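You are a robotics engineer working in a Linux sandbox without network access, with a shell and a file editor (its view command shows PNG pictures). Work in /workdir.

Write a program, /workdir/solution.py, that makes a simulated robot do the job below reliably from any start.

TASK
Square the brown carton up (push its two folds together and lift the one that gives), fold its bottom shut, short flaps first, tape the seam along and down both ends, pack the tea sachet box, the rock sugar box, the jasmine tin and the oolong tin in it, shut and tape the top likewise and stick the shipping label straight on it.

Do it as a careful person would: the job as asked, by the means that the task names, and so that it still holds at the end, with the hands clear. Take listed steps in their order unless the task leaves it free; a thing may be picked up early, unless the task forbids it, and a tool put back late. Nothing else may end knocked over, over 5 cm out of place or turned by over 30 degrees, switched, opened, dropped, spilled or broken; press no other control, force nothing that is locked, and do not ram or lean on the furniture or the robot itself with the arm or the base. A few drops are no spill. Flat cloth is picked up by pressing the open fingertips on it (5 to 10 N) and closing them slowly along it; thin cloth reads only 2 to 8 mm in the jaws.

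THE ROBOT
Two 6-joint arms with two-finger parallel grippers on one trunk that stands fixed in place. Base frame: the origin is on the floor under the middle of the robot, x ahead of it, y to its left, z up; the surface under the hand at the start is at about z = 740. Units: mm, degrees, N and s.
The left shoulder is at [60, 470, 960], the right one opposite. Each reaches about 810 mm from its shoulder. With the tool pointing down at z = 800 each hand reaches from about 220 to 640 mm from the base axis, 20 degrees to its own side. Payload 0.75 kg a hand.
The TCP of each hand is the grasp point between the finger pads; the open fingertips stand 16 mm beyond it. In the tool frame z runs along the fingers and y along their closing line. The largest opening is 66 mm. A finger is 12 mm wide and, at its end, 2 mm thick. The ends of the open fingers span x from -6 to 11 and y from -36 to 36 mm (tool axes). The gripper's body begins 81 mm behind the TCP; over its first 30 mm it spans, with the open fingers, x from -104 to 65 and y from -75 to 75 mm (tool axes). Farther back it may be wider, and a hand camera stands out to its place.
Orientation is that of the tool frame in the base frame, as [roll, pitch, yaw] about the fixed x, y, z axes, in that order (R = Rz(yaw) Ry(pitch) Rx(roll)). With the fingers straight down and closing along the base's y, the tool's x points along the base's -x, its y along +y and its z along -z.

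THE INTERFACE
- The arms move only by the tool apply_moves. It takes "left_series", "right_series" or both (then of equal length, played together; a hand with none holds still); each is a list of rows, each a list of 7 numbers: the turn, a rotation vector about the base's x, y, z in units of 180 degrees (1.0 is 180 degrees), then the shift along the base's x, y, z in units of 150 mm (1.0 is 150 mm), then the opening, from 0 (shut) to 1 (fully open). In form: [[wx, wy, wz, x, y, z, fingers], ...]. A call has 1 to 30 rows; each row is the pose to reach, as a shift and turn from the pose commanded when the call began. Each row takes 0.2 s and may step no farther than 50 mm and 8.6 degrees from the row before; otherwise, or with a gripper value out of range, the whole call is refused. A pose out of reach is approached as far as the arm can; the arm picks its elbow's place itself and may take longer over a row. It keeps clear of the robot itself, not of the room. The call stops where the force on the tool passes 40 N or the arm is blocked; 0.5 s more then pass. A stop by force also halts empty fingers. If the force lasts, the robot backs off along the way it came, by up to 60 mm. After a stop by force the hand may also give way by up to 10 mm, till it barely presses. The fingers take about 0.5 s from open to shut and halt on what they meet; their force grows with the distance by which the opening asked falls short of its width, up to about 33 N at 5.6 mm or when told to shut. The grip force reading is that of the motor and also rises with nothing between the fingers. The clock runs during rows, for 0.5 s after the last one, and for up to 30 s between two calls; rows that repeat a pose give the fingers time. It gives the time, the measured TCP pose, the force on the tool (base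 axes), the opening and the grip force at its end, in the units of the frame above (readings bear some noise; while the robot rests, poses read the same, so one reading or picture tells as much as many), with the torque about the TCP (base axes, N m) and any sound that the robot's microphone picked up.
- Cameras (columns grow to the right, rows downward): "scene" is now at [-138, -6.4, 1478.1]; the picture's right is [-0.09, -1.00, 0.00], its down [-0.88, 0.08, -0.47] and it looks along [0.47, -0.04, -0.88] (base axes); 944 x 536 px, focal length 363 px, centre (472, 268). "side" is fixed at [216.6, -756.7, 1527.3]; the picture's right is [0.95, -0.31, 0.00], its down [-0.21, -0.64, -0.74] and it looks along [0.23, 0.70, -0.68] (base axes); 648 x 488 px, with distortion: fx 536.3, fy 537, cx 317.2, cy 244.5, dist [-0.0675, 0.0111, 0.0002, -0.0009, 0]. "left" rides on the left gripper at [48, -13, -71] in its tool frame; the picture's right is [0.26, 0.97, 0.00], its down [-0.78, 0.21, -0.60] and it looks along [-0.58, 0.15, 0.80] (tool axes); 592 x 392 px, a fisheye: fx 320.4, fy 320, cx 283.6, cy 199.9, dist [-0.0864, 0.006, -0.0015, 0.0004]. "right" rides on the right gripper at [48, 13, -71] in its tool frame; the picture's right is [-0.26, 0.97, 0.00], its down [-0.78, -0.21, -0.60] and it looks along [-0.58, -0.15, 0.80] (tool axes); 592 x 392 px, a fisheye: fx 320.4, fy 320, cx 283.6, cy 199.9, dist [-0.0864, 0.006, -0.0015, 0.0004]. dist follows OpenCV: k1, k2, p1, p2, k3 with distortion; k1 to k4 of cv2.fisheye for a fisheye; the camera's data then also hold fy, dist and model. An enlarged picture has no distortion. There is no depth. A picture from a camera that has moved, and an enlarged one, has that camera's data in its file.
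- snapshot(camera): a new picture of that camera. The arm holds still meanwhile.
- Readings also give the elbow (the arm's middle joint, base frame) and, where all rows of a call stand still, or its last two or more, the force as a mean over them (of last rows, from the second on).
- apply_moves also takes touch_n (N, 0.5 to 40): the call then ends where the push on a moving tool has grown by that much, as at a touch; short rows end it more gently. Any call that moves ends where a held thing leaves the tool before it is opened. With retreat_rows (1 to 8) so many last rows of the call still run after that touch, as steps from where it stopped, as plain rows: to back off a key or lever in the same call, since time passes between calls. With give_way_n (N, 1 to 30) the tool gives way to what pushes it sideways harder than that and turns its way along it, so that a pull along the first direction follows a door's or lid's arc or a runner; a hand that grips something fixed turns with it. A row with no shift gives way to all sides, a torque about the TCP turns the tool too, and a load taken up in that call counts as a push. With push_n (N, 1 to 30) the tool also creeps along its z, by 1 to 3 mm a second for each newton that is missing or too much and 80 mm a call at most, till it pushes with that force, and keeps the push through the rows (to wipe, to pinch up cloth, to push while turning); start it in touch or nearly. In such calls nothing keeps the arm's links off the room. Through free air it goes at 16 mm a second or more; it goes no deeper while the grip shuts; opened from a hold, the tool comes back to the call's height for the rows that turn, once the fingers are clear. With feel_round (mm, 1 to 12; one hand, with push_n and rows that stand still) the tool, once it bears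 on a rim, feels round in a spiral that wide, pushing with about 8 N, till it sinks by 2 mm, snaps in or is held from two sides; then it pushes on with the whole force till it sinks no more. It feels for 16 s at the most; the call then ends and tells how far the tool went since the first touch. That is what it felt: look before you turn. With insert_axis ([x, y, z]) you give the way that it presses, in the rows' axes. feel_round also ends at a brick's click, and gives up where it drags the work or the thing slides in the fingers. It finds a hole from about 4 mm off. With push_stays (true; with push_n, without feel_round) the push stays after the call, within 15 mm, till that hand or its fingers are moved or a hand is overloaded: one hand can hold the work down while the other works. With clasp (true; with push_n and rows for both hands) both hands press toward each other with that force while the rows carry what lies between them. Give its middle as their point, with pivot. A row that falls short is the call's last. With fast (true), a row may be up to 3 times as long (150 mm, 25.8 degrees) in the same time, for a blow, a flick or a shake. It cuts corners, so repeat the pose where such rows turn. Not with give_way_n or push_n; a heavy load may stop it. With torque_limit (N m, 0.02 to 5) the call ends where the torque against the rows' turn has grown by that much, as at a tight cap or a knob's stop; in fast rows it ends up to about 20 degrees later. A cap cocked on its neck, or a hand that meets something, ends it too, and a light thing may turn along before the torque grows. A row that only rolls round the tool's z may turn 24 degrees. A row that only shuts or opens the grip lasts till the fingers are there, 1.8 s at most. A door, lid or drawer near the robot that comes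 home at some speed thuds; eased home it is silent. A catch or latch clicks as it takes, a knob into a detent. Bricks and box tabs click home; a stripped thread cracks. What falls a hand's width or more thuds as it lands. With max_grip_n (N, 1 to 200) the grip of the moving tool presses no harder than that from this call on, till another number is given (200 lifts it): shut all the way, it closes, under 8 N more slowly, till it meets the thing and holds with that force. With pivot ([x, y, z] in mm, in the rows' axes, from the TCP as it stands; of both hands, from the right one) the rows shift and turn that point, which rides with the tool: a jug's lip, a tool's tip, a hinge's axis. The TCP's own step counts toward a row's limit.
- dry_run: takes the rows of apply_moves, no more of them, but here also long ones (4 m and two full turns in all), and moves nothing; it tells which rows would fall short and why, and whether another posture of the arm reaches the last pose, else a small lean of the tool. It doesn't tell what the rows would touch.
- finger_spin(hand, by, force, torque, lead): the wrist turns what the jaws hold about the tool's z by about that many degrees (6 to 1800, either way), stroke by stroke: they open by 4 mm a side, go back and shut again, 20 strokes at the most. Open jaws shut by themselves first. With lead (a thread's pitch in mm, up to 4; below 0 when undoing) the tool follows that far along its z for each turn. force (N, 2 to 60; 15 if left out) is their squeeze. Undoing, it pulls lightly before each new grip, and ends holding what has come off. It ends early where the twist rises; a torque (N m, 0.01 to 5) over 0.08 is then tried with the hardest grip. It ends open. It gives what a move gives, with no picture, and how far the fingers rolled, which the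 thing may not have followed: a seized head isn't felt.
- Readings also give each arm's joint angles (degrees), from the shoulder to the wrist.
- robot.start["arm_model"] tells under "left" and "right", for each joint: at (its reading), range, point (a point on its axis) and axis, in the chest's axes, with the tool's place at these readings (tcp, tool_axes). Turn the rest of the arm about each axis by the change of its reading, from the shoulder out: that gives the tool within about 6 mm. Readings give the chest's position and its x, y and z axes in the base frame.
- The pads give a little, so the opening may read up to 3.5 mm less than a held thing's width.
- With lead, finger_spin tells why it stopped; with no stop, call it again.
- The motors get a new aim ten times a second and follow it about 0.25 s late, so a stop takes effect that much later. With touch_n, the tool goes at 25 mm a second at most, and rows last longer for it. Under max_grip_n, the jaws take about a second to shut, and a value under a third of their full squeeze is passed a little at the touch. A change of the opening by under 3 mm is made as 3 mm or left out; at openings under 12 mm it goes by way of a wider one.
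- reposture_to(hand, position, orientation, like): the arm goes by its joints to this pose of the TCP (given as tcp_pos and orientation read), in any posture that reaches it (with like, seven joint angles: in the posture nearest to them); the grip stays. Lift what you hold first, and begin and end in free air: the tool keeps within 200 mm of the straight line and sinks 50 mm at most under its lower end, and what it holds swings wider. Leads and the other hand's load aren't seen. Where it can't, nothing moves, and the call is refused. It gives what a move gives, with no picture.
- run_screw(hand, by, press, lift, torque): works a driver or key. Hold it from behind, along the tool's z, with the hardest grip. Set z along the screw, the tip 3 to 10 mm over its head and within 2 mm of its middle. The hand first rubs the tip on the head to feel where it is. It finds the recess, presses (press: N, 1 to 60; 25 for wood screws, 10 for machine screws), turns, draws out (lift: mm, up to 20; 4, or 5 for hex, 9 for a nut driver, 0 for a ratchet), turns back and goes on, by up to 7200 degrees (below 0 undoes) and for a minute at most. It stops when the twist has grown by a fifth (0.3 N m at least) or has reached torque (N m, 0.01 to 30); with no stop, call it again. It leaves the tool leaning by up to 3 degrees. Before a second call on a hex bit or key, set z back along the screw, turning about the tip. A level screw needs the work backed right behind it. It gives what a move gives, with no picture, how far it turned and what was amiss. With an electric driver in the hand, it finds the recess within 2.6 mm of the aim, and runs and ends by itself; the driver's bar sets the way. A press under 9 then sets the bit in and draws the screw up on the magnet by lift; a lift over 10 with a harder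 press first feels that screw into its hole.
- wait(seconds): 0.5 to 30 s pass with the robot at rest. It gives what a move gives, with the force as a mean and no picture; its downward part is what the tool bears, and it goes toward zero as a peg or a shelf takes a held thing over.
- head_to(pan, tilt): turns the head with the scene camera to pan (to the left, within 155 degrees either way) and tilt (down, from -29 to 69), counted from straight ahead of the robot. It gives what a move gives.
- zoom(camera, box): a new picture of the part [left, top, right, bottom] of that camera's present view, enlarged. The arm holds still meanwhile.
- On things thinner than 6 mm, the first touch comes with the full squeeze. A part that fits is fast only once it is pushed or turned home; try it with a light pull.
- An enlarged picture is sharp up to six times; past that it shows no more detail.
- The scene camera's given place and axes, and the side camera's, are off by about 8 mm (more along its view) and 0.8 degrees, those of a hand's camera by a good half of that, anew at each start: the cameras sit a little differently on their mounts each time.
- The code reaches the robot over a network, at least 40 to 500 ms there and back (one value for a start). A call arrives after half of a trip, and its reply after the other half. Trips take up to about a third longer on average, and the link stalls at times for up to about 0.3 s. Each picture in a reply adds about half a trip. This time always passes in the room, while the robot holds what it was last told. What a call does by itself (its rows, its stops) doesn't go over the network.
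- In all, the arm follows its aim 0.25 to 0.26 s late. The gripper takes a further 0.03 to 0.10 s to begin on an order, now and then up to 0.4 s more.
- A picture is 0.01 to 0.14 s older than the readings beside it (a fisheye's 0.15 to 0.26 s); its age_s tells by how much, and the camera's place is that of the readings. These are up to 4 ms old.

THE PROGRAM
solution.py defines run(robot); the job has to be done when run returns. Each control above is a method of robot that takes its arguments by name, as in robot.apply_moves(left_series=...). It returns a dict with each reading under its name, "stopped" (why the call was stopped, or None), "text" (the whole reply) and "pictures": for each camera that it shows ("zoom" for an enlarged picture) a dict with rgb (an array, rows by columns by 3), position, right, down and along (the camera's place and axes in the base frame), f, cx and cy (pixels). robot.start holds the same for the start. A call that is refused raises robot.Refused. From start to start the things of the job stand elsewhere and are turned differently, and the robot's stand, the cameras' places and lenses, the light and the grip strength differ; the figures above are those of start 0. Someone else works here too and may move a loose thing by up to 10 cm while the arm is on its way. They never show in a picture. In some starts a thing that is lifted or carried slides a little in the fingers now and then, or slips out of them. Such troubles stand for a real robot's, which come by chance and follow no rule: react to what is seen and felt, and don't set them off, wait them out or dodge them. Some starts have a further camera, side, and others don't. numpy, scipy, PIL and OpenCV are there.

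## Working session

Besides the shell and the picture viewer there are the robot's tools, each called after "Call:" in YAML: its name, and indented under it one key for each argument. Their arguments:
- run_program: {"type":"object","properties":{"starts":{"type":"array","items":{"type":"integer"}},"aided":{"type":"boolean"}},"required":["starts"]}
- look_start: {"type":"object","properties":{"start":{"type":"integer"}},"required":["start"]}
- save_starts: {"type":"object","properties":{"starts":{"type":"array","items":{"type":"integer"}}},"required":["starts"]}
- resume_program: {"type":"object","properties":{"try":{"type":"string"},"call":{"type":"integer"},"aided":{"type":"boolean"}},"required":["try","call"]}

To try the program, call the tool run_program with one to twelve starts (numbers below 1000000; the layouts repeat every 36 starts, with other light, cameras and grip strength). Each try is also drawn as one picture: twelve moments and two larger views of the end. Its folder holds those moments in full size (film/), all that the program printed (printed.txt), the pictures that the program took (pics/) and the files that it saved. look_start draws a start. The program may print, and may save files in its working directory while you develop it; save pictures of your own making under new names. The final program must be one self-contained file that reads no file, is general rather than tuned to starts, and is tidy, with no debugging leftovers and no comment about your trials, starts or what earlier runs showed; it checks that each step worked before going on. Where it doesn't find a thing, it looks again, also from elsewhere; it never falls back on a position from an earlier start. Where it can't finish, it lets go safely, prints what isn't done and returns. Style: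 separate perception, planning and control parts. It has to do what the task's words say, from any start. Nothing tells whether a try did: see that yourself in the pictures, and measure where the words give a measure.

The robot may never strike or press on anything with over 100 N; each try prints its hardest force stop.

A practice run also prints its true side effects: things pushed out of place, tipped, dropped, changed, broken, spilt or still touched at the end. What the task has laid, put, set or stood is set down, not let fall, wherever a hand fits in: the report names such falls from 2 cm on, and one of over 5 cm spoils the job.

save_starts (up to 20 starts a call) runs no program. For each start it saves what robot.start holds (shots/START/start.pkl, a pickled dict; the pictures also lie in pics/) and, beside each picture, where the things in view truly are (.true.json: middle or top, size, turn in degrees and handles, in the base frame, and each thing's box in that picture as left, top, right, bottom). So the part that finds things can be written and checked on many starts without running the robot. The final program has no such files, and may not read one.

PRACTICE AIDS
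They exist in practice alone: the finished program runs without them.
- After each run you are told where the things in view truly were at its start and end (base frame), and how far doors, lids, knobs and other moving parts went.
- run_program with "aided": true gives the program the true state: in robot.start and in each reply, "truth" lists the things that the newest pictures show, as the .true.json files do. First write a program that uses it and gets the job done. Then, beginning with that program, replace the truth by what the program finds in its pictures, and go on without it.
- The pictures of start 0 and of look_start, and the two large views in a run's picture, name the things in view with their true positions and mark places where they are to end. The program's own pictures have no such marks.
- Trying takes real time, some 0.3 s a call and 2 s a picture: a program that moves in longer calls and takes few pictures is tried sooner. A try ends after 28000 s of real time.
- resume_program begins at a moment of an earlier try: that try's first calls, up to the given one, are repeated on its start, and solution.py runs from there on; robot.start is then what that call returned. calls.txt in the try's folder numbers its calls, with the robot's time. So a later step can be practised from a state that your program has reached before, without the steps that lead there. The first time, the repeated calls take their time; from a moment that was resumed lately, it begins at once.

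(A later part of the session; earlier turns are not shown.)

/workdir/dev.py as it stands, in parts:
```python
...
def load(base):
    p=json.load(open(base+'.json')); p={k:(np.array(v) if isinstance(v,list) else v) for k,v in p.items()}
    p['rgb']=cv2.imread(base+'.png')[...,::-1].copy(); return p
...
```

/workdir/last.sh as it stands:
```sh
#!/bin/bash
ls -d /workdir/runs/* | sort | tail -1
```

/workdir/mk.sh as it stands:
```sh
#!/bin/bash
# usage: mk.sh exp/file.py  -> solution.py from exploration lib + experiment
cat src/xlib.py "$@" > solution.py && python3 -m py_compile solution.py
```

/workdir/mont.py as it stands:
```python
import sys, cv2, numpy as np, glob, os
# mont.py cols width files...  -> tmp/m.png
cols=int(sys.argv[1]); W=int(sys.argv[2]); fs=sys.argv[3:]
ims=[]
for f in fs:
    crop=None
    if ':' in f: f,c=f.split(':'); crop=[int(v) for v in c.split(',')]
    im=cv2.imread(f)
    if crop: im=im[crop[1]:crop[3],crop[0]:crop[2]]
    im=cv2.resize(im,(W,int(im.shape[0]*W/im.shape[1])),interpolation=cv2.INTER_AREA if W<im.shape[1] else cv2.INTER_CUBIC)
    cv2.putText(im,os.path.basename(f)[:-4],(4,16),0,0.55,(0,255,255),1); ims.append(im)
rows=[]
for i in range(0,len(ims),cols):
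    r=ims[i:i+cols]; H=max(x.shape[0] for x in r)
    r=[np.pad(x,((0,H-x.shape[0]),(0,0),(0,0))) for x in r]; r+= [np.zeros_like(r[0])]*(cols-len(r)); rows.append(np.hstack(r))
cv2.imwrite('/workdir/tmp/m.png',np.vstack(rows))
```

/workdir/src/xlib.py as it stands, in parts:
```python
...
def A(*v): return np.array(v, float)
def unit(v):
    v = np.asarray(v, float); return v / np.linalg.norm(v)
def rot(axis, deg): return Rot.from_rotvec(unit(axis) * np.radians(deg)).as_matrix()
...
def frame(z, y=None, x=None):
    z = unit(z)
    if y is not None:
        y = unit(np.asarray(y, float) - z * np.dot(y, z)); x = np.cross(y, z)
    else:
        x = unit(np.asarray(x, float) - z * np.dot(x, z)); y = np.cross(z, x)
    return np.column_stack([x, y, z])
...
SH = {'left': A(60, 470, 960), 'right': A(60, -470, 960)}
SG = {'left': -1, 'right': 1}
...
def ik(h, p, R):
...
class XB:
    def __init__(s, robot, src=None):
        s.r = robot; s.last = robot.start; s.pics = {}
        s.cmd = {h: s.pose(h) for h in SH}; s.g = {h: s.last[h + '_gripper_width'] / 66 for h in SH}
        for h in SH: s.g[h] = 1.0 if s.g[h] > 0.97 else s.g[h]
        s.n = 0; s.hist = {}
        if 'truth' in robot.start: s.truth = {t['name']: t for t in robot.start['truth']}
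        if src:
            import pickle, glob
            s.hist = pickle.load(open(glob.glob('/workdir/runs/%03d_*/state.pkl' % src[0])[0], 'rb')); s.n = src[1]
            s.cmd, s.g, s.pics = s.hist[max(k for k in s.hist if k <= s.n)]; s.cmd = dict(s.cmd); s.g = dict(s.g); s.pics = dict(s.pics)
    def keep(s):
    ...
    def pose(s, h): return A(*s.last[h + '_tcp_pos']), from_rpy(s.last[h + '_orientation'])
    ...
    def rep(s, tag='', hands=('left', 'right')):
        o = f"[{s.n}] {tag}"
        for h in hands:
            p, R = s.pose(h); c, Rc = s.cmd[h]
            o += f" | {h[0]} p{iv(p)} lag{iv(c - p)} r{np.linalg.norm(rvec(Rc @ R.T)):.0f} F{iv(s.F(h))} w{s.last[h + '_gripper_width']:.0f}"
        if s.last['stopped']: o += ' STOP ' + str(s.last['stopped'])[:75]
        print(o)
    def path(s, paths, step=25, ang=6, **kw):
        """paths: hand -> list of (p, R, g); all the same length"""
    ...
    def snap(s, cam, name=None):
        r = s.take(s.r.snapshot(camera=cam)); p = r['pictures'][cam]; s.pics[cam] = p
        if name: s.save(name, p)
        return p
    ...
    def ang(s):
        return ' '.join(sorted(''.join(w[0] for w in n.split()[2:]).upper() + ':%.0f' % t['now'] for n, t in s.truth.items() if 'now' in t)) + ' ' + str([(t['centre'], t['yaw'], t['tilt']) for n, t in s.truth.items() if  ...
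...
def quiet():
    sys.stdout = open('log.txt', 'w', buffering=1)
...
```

```bash
cd /workdir; cat $(./last.sh)/log.txt | tr -d "'"
```

```text
[27] 92 | l p(380,111,760) lag(0,-8,3) r1 F(2,5,2) w6 | r p(382,-136,914) lag(-7,11,-14) r1 F(-3,-12,5) w6
   W 89.9  [([371.0, -19.0, 745.0], -91.0, 2)]
[28] press | l p(380,112,760) lag(-0,-9,3) r1 F(0,8,2) w6 | r p(386,-135,914) lag(-11,10,-23) r1 F(1,-12,14) w6
   W 90.3  [([371.0, -19.0, 745.0], -91.0, 2)]
[29] left off | l p(374,126,760) lag(6,3,4) r2 F(3,-9,6) w6 | r p(384,-129,915) lag(-8,3,-23) r2 F(3,-2,10) w6
   W 91.2  [([371.0, -19.0, 742.0], -90.0, 0)]
[30] left off | l p(373,148,759) lag(8,5,4) r3 F(-2,-8,7) w6 | r p(384,-128,914) lag(-8,3,-23) r2 F(2,-2,11) w6
   W 91.3  [([371.0, -19.0, 742.0], -91.0, 0)]
[31] left up | l p(377,217,866) lag(5,-4,17) r3 F(3,-1,-2) w6 | r p(383,-128,915) lag(-8,3,-23) r2 F(2,-3,12) w6
   W 91.6  [([371.0, -19.0, 742.0], -91.0, 0)]
[32] 104 | l p(376,218,867) lag(5,-5,16) r3 F(3,-1,-3) w6 | r p(383,-96,911) lag(-8,2,-24) r2 F(2,-1,10) w6
   W 103.8  [([370.0, -19.0, 742.0], -91.0, 0)]
[33] 116 | l p(376,218,867) lag(5,-5,16) r3 F(2,-2,-2) w6 | r p(380,-65,898) lag(-4,0,-22) r2 F(-2,-0,7) w6
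   W 119.0  [([367.0, -24.0, 742.0], -91.0, 0)]
[34] 127 | l p(376,218,867) lag(5,-5,16) r3 F(2,-1,-3) w6 | r p(379,-44,873) lag(-2,4,-12) r1 F(-3,-5,1) w6
   W 134.3  [([367.0, -33.0, 742.0], -91.0, 0)]
[36] 116 | l p(376,218,867) lag(5,-5,16) r3 F(2,-1,-2) w6 | r p(378,-74,893) lag(-2,1,5) r2 F(4,3,-0) w6
   W 117.7  [([367.0, -25.0, 742.0], -91.0, 0)]
[37] 104 | l p(376,218,868) lag(5,-5,16) r3 F(1,-1,-2) w6 | r p(378,-102,912) lag(-3,0,5) r2 F(4,3,-1) w6
   W 103.5  [([367.0, -25.0, 742.0], -91.0, 0)]
[38] 92 | l p(376,218,868) lag(5,-5,15) r3 F(1,-0,-2) w6 | r p(379,-132,936) lag(-3,-1,1) r2 F(3,2,-0) w6
   W 80.2  [([367.0, -24.0, 742.0], -91.0, 0)]
   W 79.9 BBF:0 BTF:0 BW:100 LBF:0 LTF:0 LW:80 RBF:-0 RTF:-0 RW:80 [([367.0, -24.0, 742.0], -91.0, 0)]
```

```bash
cd /workdir
python3 mont.py 1 1100 runs/003_start0/card.png
```

```text
(no output)
```

View /workdir/tmp/m.png

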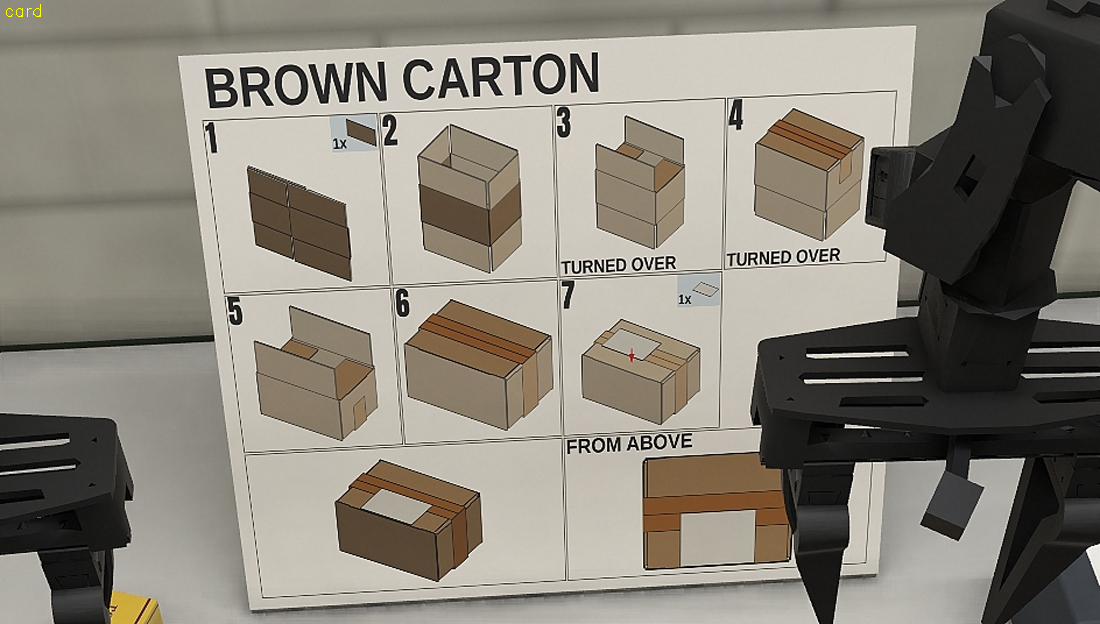

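```bash
cd /workdir; cat > tmp/fit2.py <<'EOF'
import sys; sys.path.insert(0,'/workdir'); from dev import *
import pickle
D=pickle.load(open('/workdir/runs/023_start5/D.pkl','rb'))
np.set_printoptions(precision=1)
h='right'
for d in [d for d in D if d['h']==h][:24]:
    qm=min(ik(h,*d['pose']),key=lambda q:np.abs(q-d['q']).max())
    qc=min(ik(h,*d['cmd']),key=lambda q:np.abs(q-d['q']).max())
    print(' | '.join('%4.0f %5.1f %5.2f'%(q,m,e) for q,m,e in zip(d['q'],d['q']-d['prev'],qc-qm)))
EOF
python3 tmp/fit2.py
```

```text
  34 -21.8 -0.03 |   18 -17.4 -0.68 |   88  42.5  0.24 |    2   1.7 -0.52 |   74 -25.3 -0.84 |   29 -26.7  0.02
  34  -0.3  0.07 |   18   0.0 -0.19 |   89   0.1 -0.36 |    2   0.0 -0.47 |   74  -0.1 -0.66 |   28  -0.3  0.11
  35   1.6  0.46 |   18  -0.1  0.36 |   86  -2.9 -0.58 |    2   0.0 -0.54 |   76   2.1 -0.25 |   30   1.7  0.40
  30  -4.6  0.49 |    4 -13.7 -0.92 |  115  29.3  1.00 |   46  43.7 -0.02 |   46 -30.4 -2.25 |  -48 -77.9 -0.67
  30  -0.1  0.56 |    4  -0.1 -0.27 |  115   0.4  0.87 |   46   0.9 -0.30 |   45  -0.4 -2.36 |  -49  -1.3 -0.24
  30   0.0  0.84 |    4   0.0 -0.39 |  116   0.1  0.76 |   47   0.3 -0.60 |   45  -0.3 -2.32 |  -49  -0.2  0.35
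  32   1.6  0.16 |   -2  -5.7 -0.45 |  118   2.7  0.37 |   50   3.2  0.16 |   54   9.0 -0.08 |    9  57.8 -0.53
  32  -0.1 -0.04 |   -3  -1.3 -0.15 |  119   1.2  0.20 |   50   0.3 -0.05 |   54   0.2 -0.07 |    9   0.1 -0.84
  34   2.2  0.30 |   -7  -3.8 -0.26 |  120   1.0  0.49 |   49  -1.3 -0.32 |   54   0.1 -0.14 |   13   4.3 -0.77
  18 -15.9 -0.16 |    6  12.6  1.46 |  102 -18.6 -0.58 |   13 -35.8 -0.20 |   69  14.7 -0.18 |   48  35.3 -0.17
  18   0.0  0.01 |    6   0.1  0.79 |  102  -0.3  0.10 |   13  -0.3  0.02 |   69   0.3 -0.43 |   48   0.2 -0.18
  18  -0.4 -0.09 |    6   0.0 -0.26 |  101  -0.6 -0.46 |   13  -0.2  0.03 |   72   2.2 -0.31 |   49   0.1 -0.19
  23   5.5  0.17 |    5  -1.1 -0.36 |  102   1.4  0.21 |   14   1.5  0.30 |   60 -11.7 -0.72 |   54   5.8 -0.38
  23   0.1  0.37 |    5  -0.2 -0.49 |  103   0.5  0.35 |   14   0.0  0.18 |   60  -0.3 -0.70 |   54   0.0 -0.13
  25   1.5  0.21 |    4  -0.4 -0.32 |  106   3.0  0.15 |   14   0.0  0.25 |   57  -2.8 -0.63 |   55   0.6 -0.10
  52  26.7  0.44 |   -4  -8.1  0.47 |  127  21.4 -0.39 |   -6 -20.3 -1.08 |   34 -22.8 -0.33 |   47  -7.8  0.89
  52   0.2 -0.09 |   -4  -0.3  0.32 |  128   0.5 -0.03 |   -6  -0.1 -0.67 |   34  -0.1 -0.69 |   47  -0.4  0.65
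  56   3.7  0.39 |   -4   0.0  1.59 |  128  -0.2 -1.12 |   -9  -2.6 -1.01 |   34   0.0 -0.09 |   53   5.8  1.21
  20 -35.0  0.51 |    8  11.7  1.45 |  124  -3.6 -0.94 |   78  87.2  0.88 |   30  -3.8 -1.42 |  -73 -125.5 -0.87
  21   0.1  0.70 |    8   0.4  1.59 |  124   0.5 -0.05 |   82   3.5  1.24 |   30  -0.2 -1.75 |  -77  -3.8 -1.21
  22   1.0  0.74 |    8   0.0 -0.42 |  125   0.7  0.13 |   80  -1.3  0.73 |   29  -0.6 -1.70 |  -74   2.4 -0.83
  25   3.4 -0.03 |    8  -0.4  2.30 |  119  -5.7 -1.41 |   33 -47.7 -0.03 |   54  25.1  0.14 |   31 105.4 -0.35
  25  -0.2  0.04 |    8   0.7  2.33 |  119  -0.3 -1.30 |   33   0.1  0.10 |   54   0.1 -0.44 |   31   0.1 -0.96
  25   0.6  0.27 |   10   1.2  2.40 |  121   2.0 -0.45 |   35   1.8  0.23 |   51  -3.5 -0.60 |   29  -2.1 -1.08
```

```bash
cd /workdir; cat >> src/xlib.py <<'EOF'
def cen(b, n): return A(*b.truth[('brown carton ' + n).strip()]['centre'])
def claspR(h, az, u=Y, cone=35):
    s = -SG[h]; f = np.cross(u, Z)
    up = Z * np.cos(np.radians(az)) + f * np.sin(np.radians(az))
    back = s * u * np.cos(np.radians(cone)) + up * np.sin(np.radians(cone))
    return frame(-back, x=-up)
def claspP(h, c, az, gap, u=Y, cone=35, off=A(0, 0, 0)):
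    R = claspR(h, az, u, cone)
    return c - SG[h] * u * (113.5 + gap) + rot(u, az) @ off - R @ A(-6, 0, 16), R
EOF
cat > exp/e23.py <<'EOF'
def run(robot):
    quiet()
    b = XB(robot, (27, 40))
    b.snap('scene')
    def S(t): b.rep(t); print('   ', b.ang())
    c = (cen(b, 'left wall') + cen(b, 'right wall')) / 2; u = unit((cen(b, 'left wall') - cen(b, 'right wall')) * A(1, 1, 0)); print(c, u)
    def both(c, az, gap, u=u, g=1): return {h: [(*claspP(h, c, az, gap, u), g)] for h in SH}
    b.path(both(c + Z * 120, -30, 70)); b.path(both(c, -30, 30)); S('pre')
    er = {h: claspP(h, c, -30, 30, u)[0] - b.pose(h)[0] for h in SH}; print(er)
    def both(c, az, gap, u=u, k=1): return {h: [(claspP(h, c, az, gap, u)[0] + er[h] * k, claspP(h, c, az, gap, u)[1], 1)] for h in SH}
    b.path(both(c, -30, 0), step=8); S('touch')
    b.path(both(c, -30, -12), step=8); S('clasp')
    c1 = A(365, 0, 910)
    b.path(both(c + Z * 92, -30, -12, k=0.5), step=15); S('lift')
    for az in (0, 30, 60): b.path(both(c1, az, -12, Y, k=0.5)); S(az)
    b.path(both(A(365, 0, 872), 60, -12, Y), step=10); S('down')
    b.snap('side', 'd1'); b.snap('scene', 's1')
EOF
./mk.sh exp/e23.py; tail -3 runs/027_start5/calls.txt
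```

```text
38 57.2 s apply_moves
39 58.4 s apply_moves
40 58.7 s snapshot
```

Call:
resume_program:
  try: "027_start5"
  call: 40
  aided: true

```text
start 5: the program ran to its end; ended at 83 s after 13 calls; force stops 0; side effects: none; picture: runs/028_start5/film.png
truly, at the start (base frame, mm): brown carton middle [380.0, 45.0, 742.0], turned -90.0 degrees; tea sachet box middle [346.0, 427.0, 761.0], turned 17.0 degrees; brown carton inside top [335.0, 45.0, 818.0], turned -90.0 degrees; rock sugar box middle [562.0, 319.0, 758.0], turned -14.0 degrees; jasmine tin middle [309.0, 283.0, 761.0], turned -109.0 degrees; oolong tin middle [415.0, 312.0, 761.0], turned -56.0 degrees; shipping label middle [535.0, -300.0, 815.0], turned -90.0 degrees; brown carton back wall middle [380.0, -105.0, 751.0], turned to 178.0 degrees (shut 90.0, open 0.0); brown carton back bottom flap middle [291.0, -105.0, 751.0], turned to 0.0 degrees (shut 90.0, open 0.0); brown carton right bottom flap middle [295.0, -140.0, 744.0], turned to -0.0 degrees (shut 90.0, open 0.0); brown carton back top flap middle [469.0, -105.0, 751.0], turned to 0.0 degrees (shut 90.0, open 0.0); brown carton front bottom flap middle [291.0, 45.0, 742.0], turned to 0.0 degrees (shut 90.0, open 0.0); brown carton left wall middle [380.0, 80.0, 748.0], turned to 2.0 degrees (shut 90.0, open 0.0); brown carton left bottom flap middle [295.0, 80.0, 748.0], turned to 0.0 degrees (shut 90.0, open 0.0); brown carton front top flap middle [469.0, 45.0, 742.0], turned to 0.0 degrees (shut 90.0, open 0.0); brown carton left top flap middle [465.0, 80.0, 748.0], turned to 0.0 degrees (shut 90.0, open 0.0)
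truly, at the end (base frame, mm): brown carton middle [367.0, -24.0, 742.0], turned -91.0 degrees; tea sachet box middle [346.0, 427.0, 761.0], turned 17.0 degrees; rock sugar box middle [562.0, 319.0, 758.0], turned -14.0 degrees; jasmine tin middle [309.0, 283.0, 761.0], turned -109.0 degrees; oolong tin middle [415.0, 312.0, 761.0], turned -56.0 degrees; shipping label middle [535.0, -300.0, 815.0], turned -90.0 degrees; brown carton back wall middle [367.0, -51.0, 893.0], turned to 100.1 degrees (shut 90.0, open 0.0); brown carton back top flap middle [456.0, -52.0, 893.0], turned to 0.0 degrees (shut 90.0, open 0.0); brown carton back bottom flap middle [278.0, -49.0, 893.0], turned to 0.0 degrees (shut 90.0, open 0.0); brown carton left wall middle [368.0, 74.0, 818.0], turned to 79.9 degrees (shut 90.0, open 0.0); brown carton left bottom flap middle [283.0, 75.0, 818.0], turned to 0.0 degrees (shut 90.0, open 0.0); brown carton left top flap middle [453.0, 73.0, 818.0], turned to 0.0 degrees (shut 90.0, open 0.0); brown carton right wall middle [366.0, -149.0, 817.0], turned to 79.9 degrees (shut 90.0, open 0.0); brown carton right top flap middle [451.0, -150.0, 817.0], turned to -0.0 degrees (shut 90.0, open 0.0); brown carton right bottom flap middle [281.0, -148.0, 817.0], turned to -0.0 degrees (shut 90.0, open 0.0); brown carton front top flap middle [456.0, -26.0, 742.0], turned to 0.1 degrees (shut 90.0, open 0.0)
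truly, parts that move: brown carton back wall turns from 90 (shut) to 0 (open) degrees: 178 at the start, 45.6 to 178 on the way, 100.1 at the end; brown carton back bottom flap turns from 90 (shut) to 0 (open) degrees: 0 at the start, 0 to 0 on the way, 0 at the end; brown carton right bottom flap turns from 90 (shut) to 0 (open) degrees: -0 at the start, -0 to -0 on the way, -0 at the end; brown carton back top flap turns from 90 (shut) to 0 (open) degrees: 0 at the start, 0 to 0 on the way, 0 at the end; brown carton front bottom flap turns from 90 (shut) to 0 (open) degrees: 0 at the start, 0 to 0.1 on the way, 0.1 at the end; brown carton left wall turns from 90 (shut) to 0 (open) degrees: 2 at the start, 2 to 134.4 on the way, 79.9 at the end; brown carton left bottom flap turns from 90 (shut) to 0 (open) degrees: 0 at the start, 0 to 0 on the way, 0 at the end; brown carton front top flap turns from 90 (shut) to 0 (open) degrees: 0 at the start, 0 to 0.2 on the way, 0.1 at the end
```

```bash
cd /workdir; cat $(./last.sh)/log.txt | tr -d "'"; python3 mont.py 2 700 $(./last.sh)/{d1,s1}.png
```

```text
[367.  -37.5 817.5] [0. 1. 0.]
[43] pre | l p(371,192,938) lag(-4,-70,-116) r24 F(0,-1,1) w66 | r p(370,-118,1071) lag(-7,-80,-249) r3 F(1,1,2) w66
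    BBF:0 BTF:0 BW:100 FBF:0 LBF:0 LTF:0 LW:80 RBF:-0 RTF:-0 RW:80 [([367.0, -24.0, 742.0], -91.0, 0)]
{left: array([  -4.5,  -69.6, -116.4]), right: array([  -7. ,  -79.9, -249.4])}
   !! left hand out of reach, approached as far as the arm can: row 3 (row 3: joint 6 at its end (1 is at the shoulder); short by 6.0 mm and 0.0 degrees)
   !! left hand out of reach, approached as far as the arm can: row 3 (row 3: joint 6 at its end (1 is at the shoulder); short by 6.0 mm and 1.0 degrees)
[45] touch | l p(368,180,922) lag(-7,-157,-218) r24 F(-2,1,1) w66 | r p(368,-125,1024) lag(-12,-122,-452) r3 F(0,-1,1) w66
    BBF:0 BTF:0 BW:100 FBF:0 LBF:0 LTF:0 LW:80 RBF:-0 RTF:-0 RW:80 [([367.0, -24.0, 742.0], -91.0, 0)]
[46] clasp | l p(368,169,922) lag(-6,-158,-217) r24 F(-3,1,1) w66 | r p(366,-117,1017) lag(-10,-118,-446) r3 F(-2,-2,0) w66
    BBF:0 BTF:0 BW:100 FBF:0 LBF:0 LTF:0 LW:80 RBF:-0 RTF:-0 RW:80 [([367.0, -24.0, 742.0], -91.0, 0)]
[47] lift | l p(375,199,1058) lag(-11,-154,-203) r23 F(0,1,-2) w66 | r p(376,-74,1232) lag(-15,-122,-444) r3 F(-2,-3,-3) w66
    BBF:0 BTF:0 BW:100 FBF:0 FTF:0 LBF:0 LTF:0 LW:80 RTF:-0 RW:80 [([367.0, -24.0, 742.0], -91.0, 0)]
[48] 0 | l p(372,239,1073) lag(-9,-156,-217) r23 F(-4,0,-0) w66 | r p(375,-35,1233) lag(-14,-123,-444) r3 F(-5,-3,-4) w66
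    BBF:0 BTF:0 BW:100 FBF:0 FTF:0 LBF:0 LTF:0 LW:80 RTF:-0 RW:80 [([367.0, -24.0, 742.0], -91.0, 0)]
[49] 30 | l p(372,238,1071) lag(-8,-155,-215) r23 F(-3,-0,-0) w66 | r p(378,-34,1234) lag(-15,-124,-445) r3 F(-6,-4,-4) w66
    BBF:0 BTF:0 BW:100 FBF:0 FTF:0 LBF:0 LTF:0 LW:80 RTF:-0 RW:80 [([367.0, -24.0, 742.0], -91.0, 0)]
[50] 60 | l p(375,238,1070) lag(-9,-155,-216) r23 F(-4,-0,0) w66 | r p(381,-34,1232) lag(-16,-124,-444) r3 F(2,2,2) w66
    BBF:0 BTF:0 BW:100 FBF:0 FTF:0 LBF:0 LTF:0 LW:80 RTF:-0 RW:80 [([367.0, -24.0, 742.0], -91.0, 0)]
[51] down | l p(375,206,977) lag(-11,-157,-219) r23 F(0,1,2) w66 | r p(378,-74,1061) lag(-16,-124,-436) r4 F(4,2,-1) w66
    BBF:0 BTF:0 BW:100 FTF:0 LBF:0 LTF:0 LW:80 RBF:-0 RTF:-0 RW:80 [([367.0, -24.0, 742.0], -91.0, 0)]
```

View /workdir/tmp/m.png

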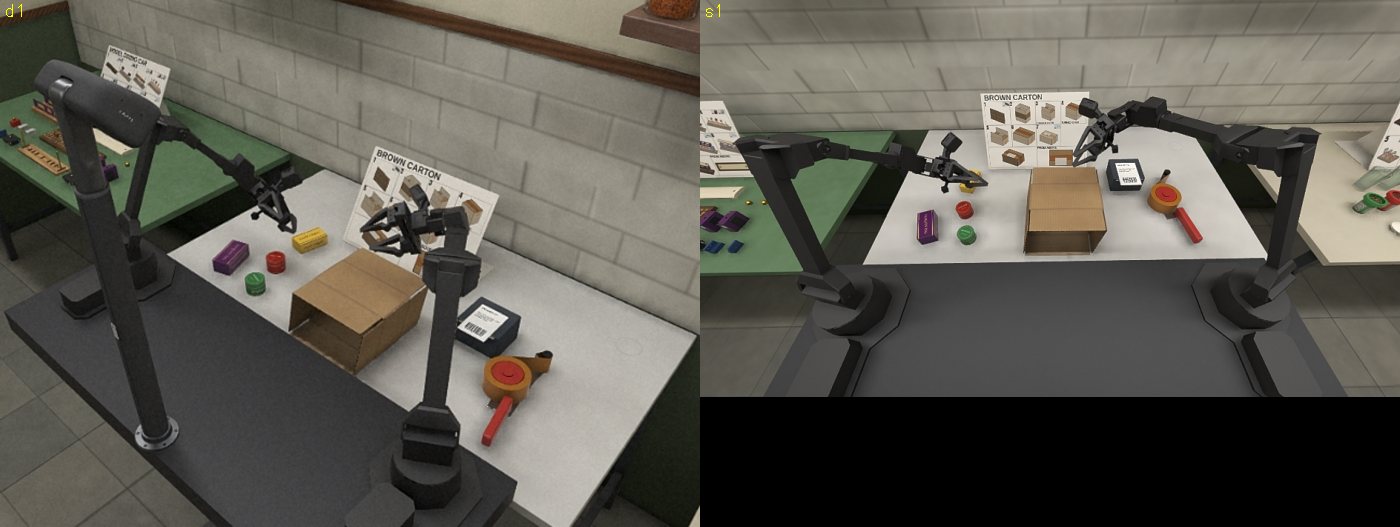

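```bash
cd /workdir; python3 - <<'EOF'
import re,pickle
s=open('src/xlib.py').read()
s=s.replace("            s.cmd, s.g, s.pics = s.hist[max(","            s.hist = {k: v for k, v in s.hist.items() if k <= s.n}\n            s.cmd, s.g, s.pics = s.hist[max(")
open('src/xlib.py','w').write(s)
h=pickle.load(open('runs/027_start5/state.pkl','rb')); pickle.dump({k:v for k,v in h.items() if k<=39},open('runs/027_start5/state.pkl','wb'))
EOF
./mk.sh exp/e23.py
```

```text
(no output)
```

Call:
resume_program:
  try: "027_start5"
  call: 40
  aided: true

```text
start 5: the program ran to its end; ended at 78 s after 12 calls; force stops 0; side effects: none; picture: runs/029_start5/film.png
truly, at the start (base frame, mm): brown carton middle [380.0, 45.0, 742.0], turned -90.0 degrees; tea sachet box middle [346.0, 427.0, 761.0], turned 17.0 degrees; brown carton inside top [335.0, 45.0, 818.0], turned -90.0 degrees; rock sugar box middle [562.0, 319.0, 758.0], turned -14.0 degrees; jasmine tin middle [309.0, 283.0, 761.0], turned -109.0 degrees; oolong tin middle [415.0, 312.0, 761.0], turned -56.0 degrees; shipping label middle [535.0, -300.0, 815.0], turned -90.0 degrees; brown carton back wall middle [380.0, -105.0, 751.0], turned to 178.0 degrees (shut 90.0, open 0.0); brown carton back bottom flap middle [291.0, -105.0, 751.0], turned to 0.0 degrees (shut 90.0, open 0.0); brown carton right bottom flap middle [295.0, -140.0, 744.0], turned to -0.0 degrees (shut 90.0, open 0.0); brown carton back top flap middle [469.0, -105.0, 751.0], turned to 0.0 degrees (shut 90.0, open 0.0); brown carton front bottom flap middle [291.0, 45.0, 742.0], turned to 0.0 degrees (shut 90.0, open 0.0); brown carton left wall middle [380.0, 80.0, 748.0], turned to 2.0 degrees (shut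 90.0, open 0.0); brown carton left bottom flap middle [295.0, 80.0, 748.0], turned to 0.0 degrees (shut 90.0, open 0.0); brown carton front top flap middle [469.0, 45.0, 742.0], turned to 0.0 degrees (shut 90.0, open 0.0); brown carton left top flap middle [465.0, 80.0, 748.0], turned to 0.0 degrees (shut 90.0, open 0.0)
truly, at the end (base frame, mm): brown carton middle [367.0, -24.0, 742.0], turned -91.0 degrees; tea sachet box middle [346.0, 427.0, 761.0], turned 17.0 degrees; rock sugar box middle [562.0, 319.0, 758.0], turned -14.0 degrees; jasmine tin middle [309.0, 283.0, 761.0], turned -109.0 degrees; oolong tin middle [415.0, 312.0, 761.0], turned -56.0 degrees; shipping label middle [535.0, -300.0, 815.0], turned -90.0 degrees; brown carton back wall middle [367.0, -51.0, 893.0], turned to 100.1 degrees (shut 90.0, open 0.0); brown carton right wall middle [366.0, -149.0, 817.0], turned to 79.9 degrees (shut 90.0, open 0.0); brown carton left wall middle [368.0, 74.0, 818.0], turned to 79.9 degrees (shut 90.0, open 0.0); brown carton back top flap middle [456.0, -52.0, 893.0], turned to 0.0 degrees (shut 90.0, open 0.0); brown carton right top flap middle [451.0, -150.0, 817.0], turned to -0.0 degrees (shut 90.0, open 0.0); brown carton back bottom flap middle [278.0, -49.0, 893.0], turned to 0.0 degrees (shut 90.0, open 0.0); brown carton right bottom flap middle [281.0, -148.0, 817.0], turned to -0.0 degrees (shut 90.0, open 0.0); brown carton left bottom flap middle [283.0, 75.0, 818.0], turned to 0.0 degrees (shut 90.0, open 0.0); brown carton left top flap middle [453.0, 73.0, 818.0], turned to 0.0 degrees (shut 90.0, open 0.0); brown carton front top flap middle [456.0, -26.0, 742.0], turned to 0.1 degrees (shut 90.0, open 0.0)
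truly, parts that move: brown carton back wall turns from 90 (shut) to 0 (open) degrees: 178 at the start, 100.1 to 178 on the way, 100.1 at the end; brown carton back bottom flap turns from 90 (shut) to 0 (open) degrees: 0 at the start, 0 to 0 on the way, 0 at the end; brown carton right bottom flap turns from 90 (shut) to 0 (open) degrees: -0 at the start, -0 to -0 on the way, -0 at the end; brown carton back top flap turns from 90 (shut) to 0 (open) degrees: 0 at the start, 0 to 0 on the way, 0 at the end; brown carton front bottom flap turns from 90 (shut) to 0 (open) degrees: 0 at the start, 0 to 0.1 on the way, 0.1 at the end; brown carton left wall turns from 90 (shut) to 0 (open) degrees: 2 at the start, 2 to 79.9 on the way, 79.9 at the end; brown carton left bottom flap turns from 90 (shut) to 0 (open) degrees: 0 at the start, 0 to 0 on the way, 0 at the end; brown carton front top flap turns from 90 (shut) to 0 (open) degrees: 0 at the start, 0 to 0.1 on the way, 0.1 at the end
```

```bash
cd /workdir; cat $(./last.sh)/log.txt | tr -d "'"; python3 mont.py 2 600 $(./last.sh)/d1.png:100,100,550,450 $(./last.sh)/s1.png:300,80,700,400
```

```text
[367.  -37.5 817.5] [0. 1. 0.]
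   !! left hand out of reach, approached as far as the arm can: row 3 (row 3: joint 6 at its end (1 is at the shoulder); short by 12.0 mm and 1.0 degrees)
   !! right hand out of reach, approached as far as the arm can: row 3 (row 3: joint 6 at its end (1 is at the shoulder); short by 8.0 mm and 0.0 degrees)
[43] pre | l p(362,153,887) lag(4,-31,-66) r2 F(-2,0,2) w66 | r p(367,-221,905) lag(-3,24,-84) r2 F(1,1,1) w66
    BBF:0 BTF:0 BW:100 FBF:0 LBF:0 LTF:0 LW:80 RBF:-0 RTF:-0 RW:80 [([367.0, -24.0, 742.0], -91.0, 0)]
{left: array([  3.8, -30.6, -66.2]), right: array([ -3.5,  23.7, -84.2])}
   !! left hand out of reach, approached as far as the arm can: row 2 (row 2: joint 6 at its end (1 is at the shoulder); short by 8.0 mm and 0.0 degrees)
   !! right hand out of reach, approached as far as the arm can: row 2 (row 2: joint 6 at its end (1 is at the shoulder); short by 10.0 mm and 1.0 degrees)
[44] touch | l p(362,148,882) lag(8,-86,-127) r3 F(-3,3,1) w66 | r p(364,-218,898) lag(-4,74,-161) r2 F(-2,-1,1) w66
    BBF:0 BTF:0 BW:100 FBF:0 LBF:0 LTF:0 LW:80 RBF:-0 RTF:-0 RW:80 [([367.0, -24.0, 742.0], -91.0, 0)]
[45] clasp | l p(361,136,882) lag(9,-86,-128) r3 F(-2,2,1) w66 | r p(363,-208,898) lag(-2,76,-161) r2 F(-3,-2,1) w66
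    BBF:0 BTF:0 BW:100 FBF:0 LBF:0 LTF:0 LW:80 RBF:-0 RTF:-0 RW:80 [([367.0, -24.0, 742.0], -91.0, 0)]
[46] lift | l p(362,149,992) lag(6,-84,-112) r5 F(-0,-1,-3) w66 | r p(367,-217,1019) lag(-5,73,-148) r3 F(0,1,-2) w66
    BBF:0 BTF:0 BW:100 FBF:0 LBF:0 LTF:0 LW:80 RBF:-0 RTF:-0 RW:80 [([367.0, -24.0, 742.0], -91.0, 0)]
[47] 0 | l p(359,186,1008) lag(8,-83,-127) r3 F(-4,2,-0) w66 | r p(368,-181,1031) lag(-5,75,-159) r1 F(-3,-2,-1) w66
    BBF:0 BTF:0 BW:100 FBF:0 LBF:0 LTF:0 LW:80 RBF:-0 RTF:-0 RW:80 [([367.0, -24.0, 742.0], -91.0, 0)]
[48] 30 | l p(362,187,1007) lag(7,-85,-127) r3 F(-4,1,-0) w66 | r p(369,-179,1029) lag(-4,73,-158) r2 F(-4,-1,-1) w66
    BBF:0 BTF:0 BW:100 FBF:0 LBF:0 LTF:0 LW:80 RBF:-0 RTF:-0 RW:80 [([367.0, -24.0, 742.0], -91.0, 0)]
[49] 60 | l p(364,186,1007) lag(7,-83,-128) r2 F(-3,1,0) w66 | r p(371,-179,1029) lag(-4,73,-159) r1 F(-5,-1,-0) w66
    BBF:0 BTF:0 BW:100 FBF:0 LBF:0 LTF:0 LW:80 RBF:-0 RTF:-0 RW:80 [([367.0, -24.0, 742.0], -91.0, 0)]
[50] down | l p(367,172,939) lag(5,-85,-131) r2 F(-0,0,2) w66 | r p(373,-168,953) lag(-8,73,-163) r1 F(0,0,1) w66
    BBF:0 BTF:0 BW:100 FTF:0 LBF:0 LTF:0 LW:80 RBF:-0 RTF:-0 RW:80 [([367.0, -24.0, 742.0], -91.0, 0)]
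```

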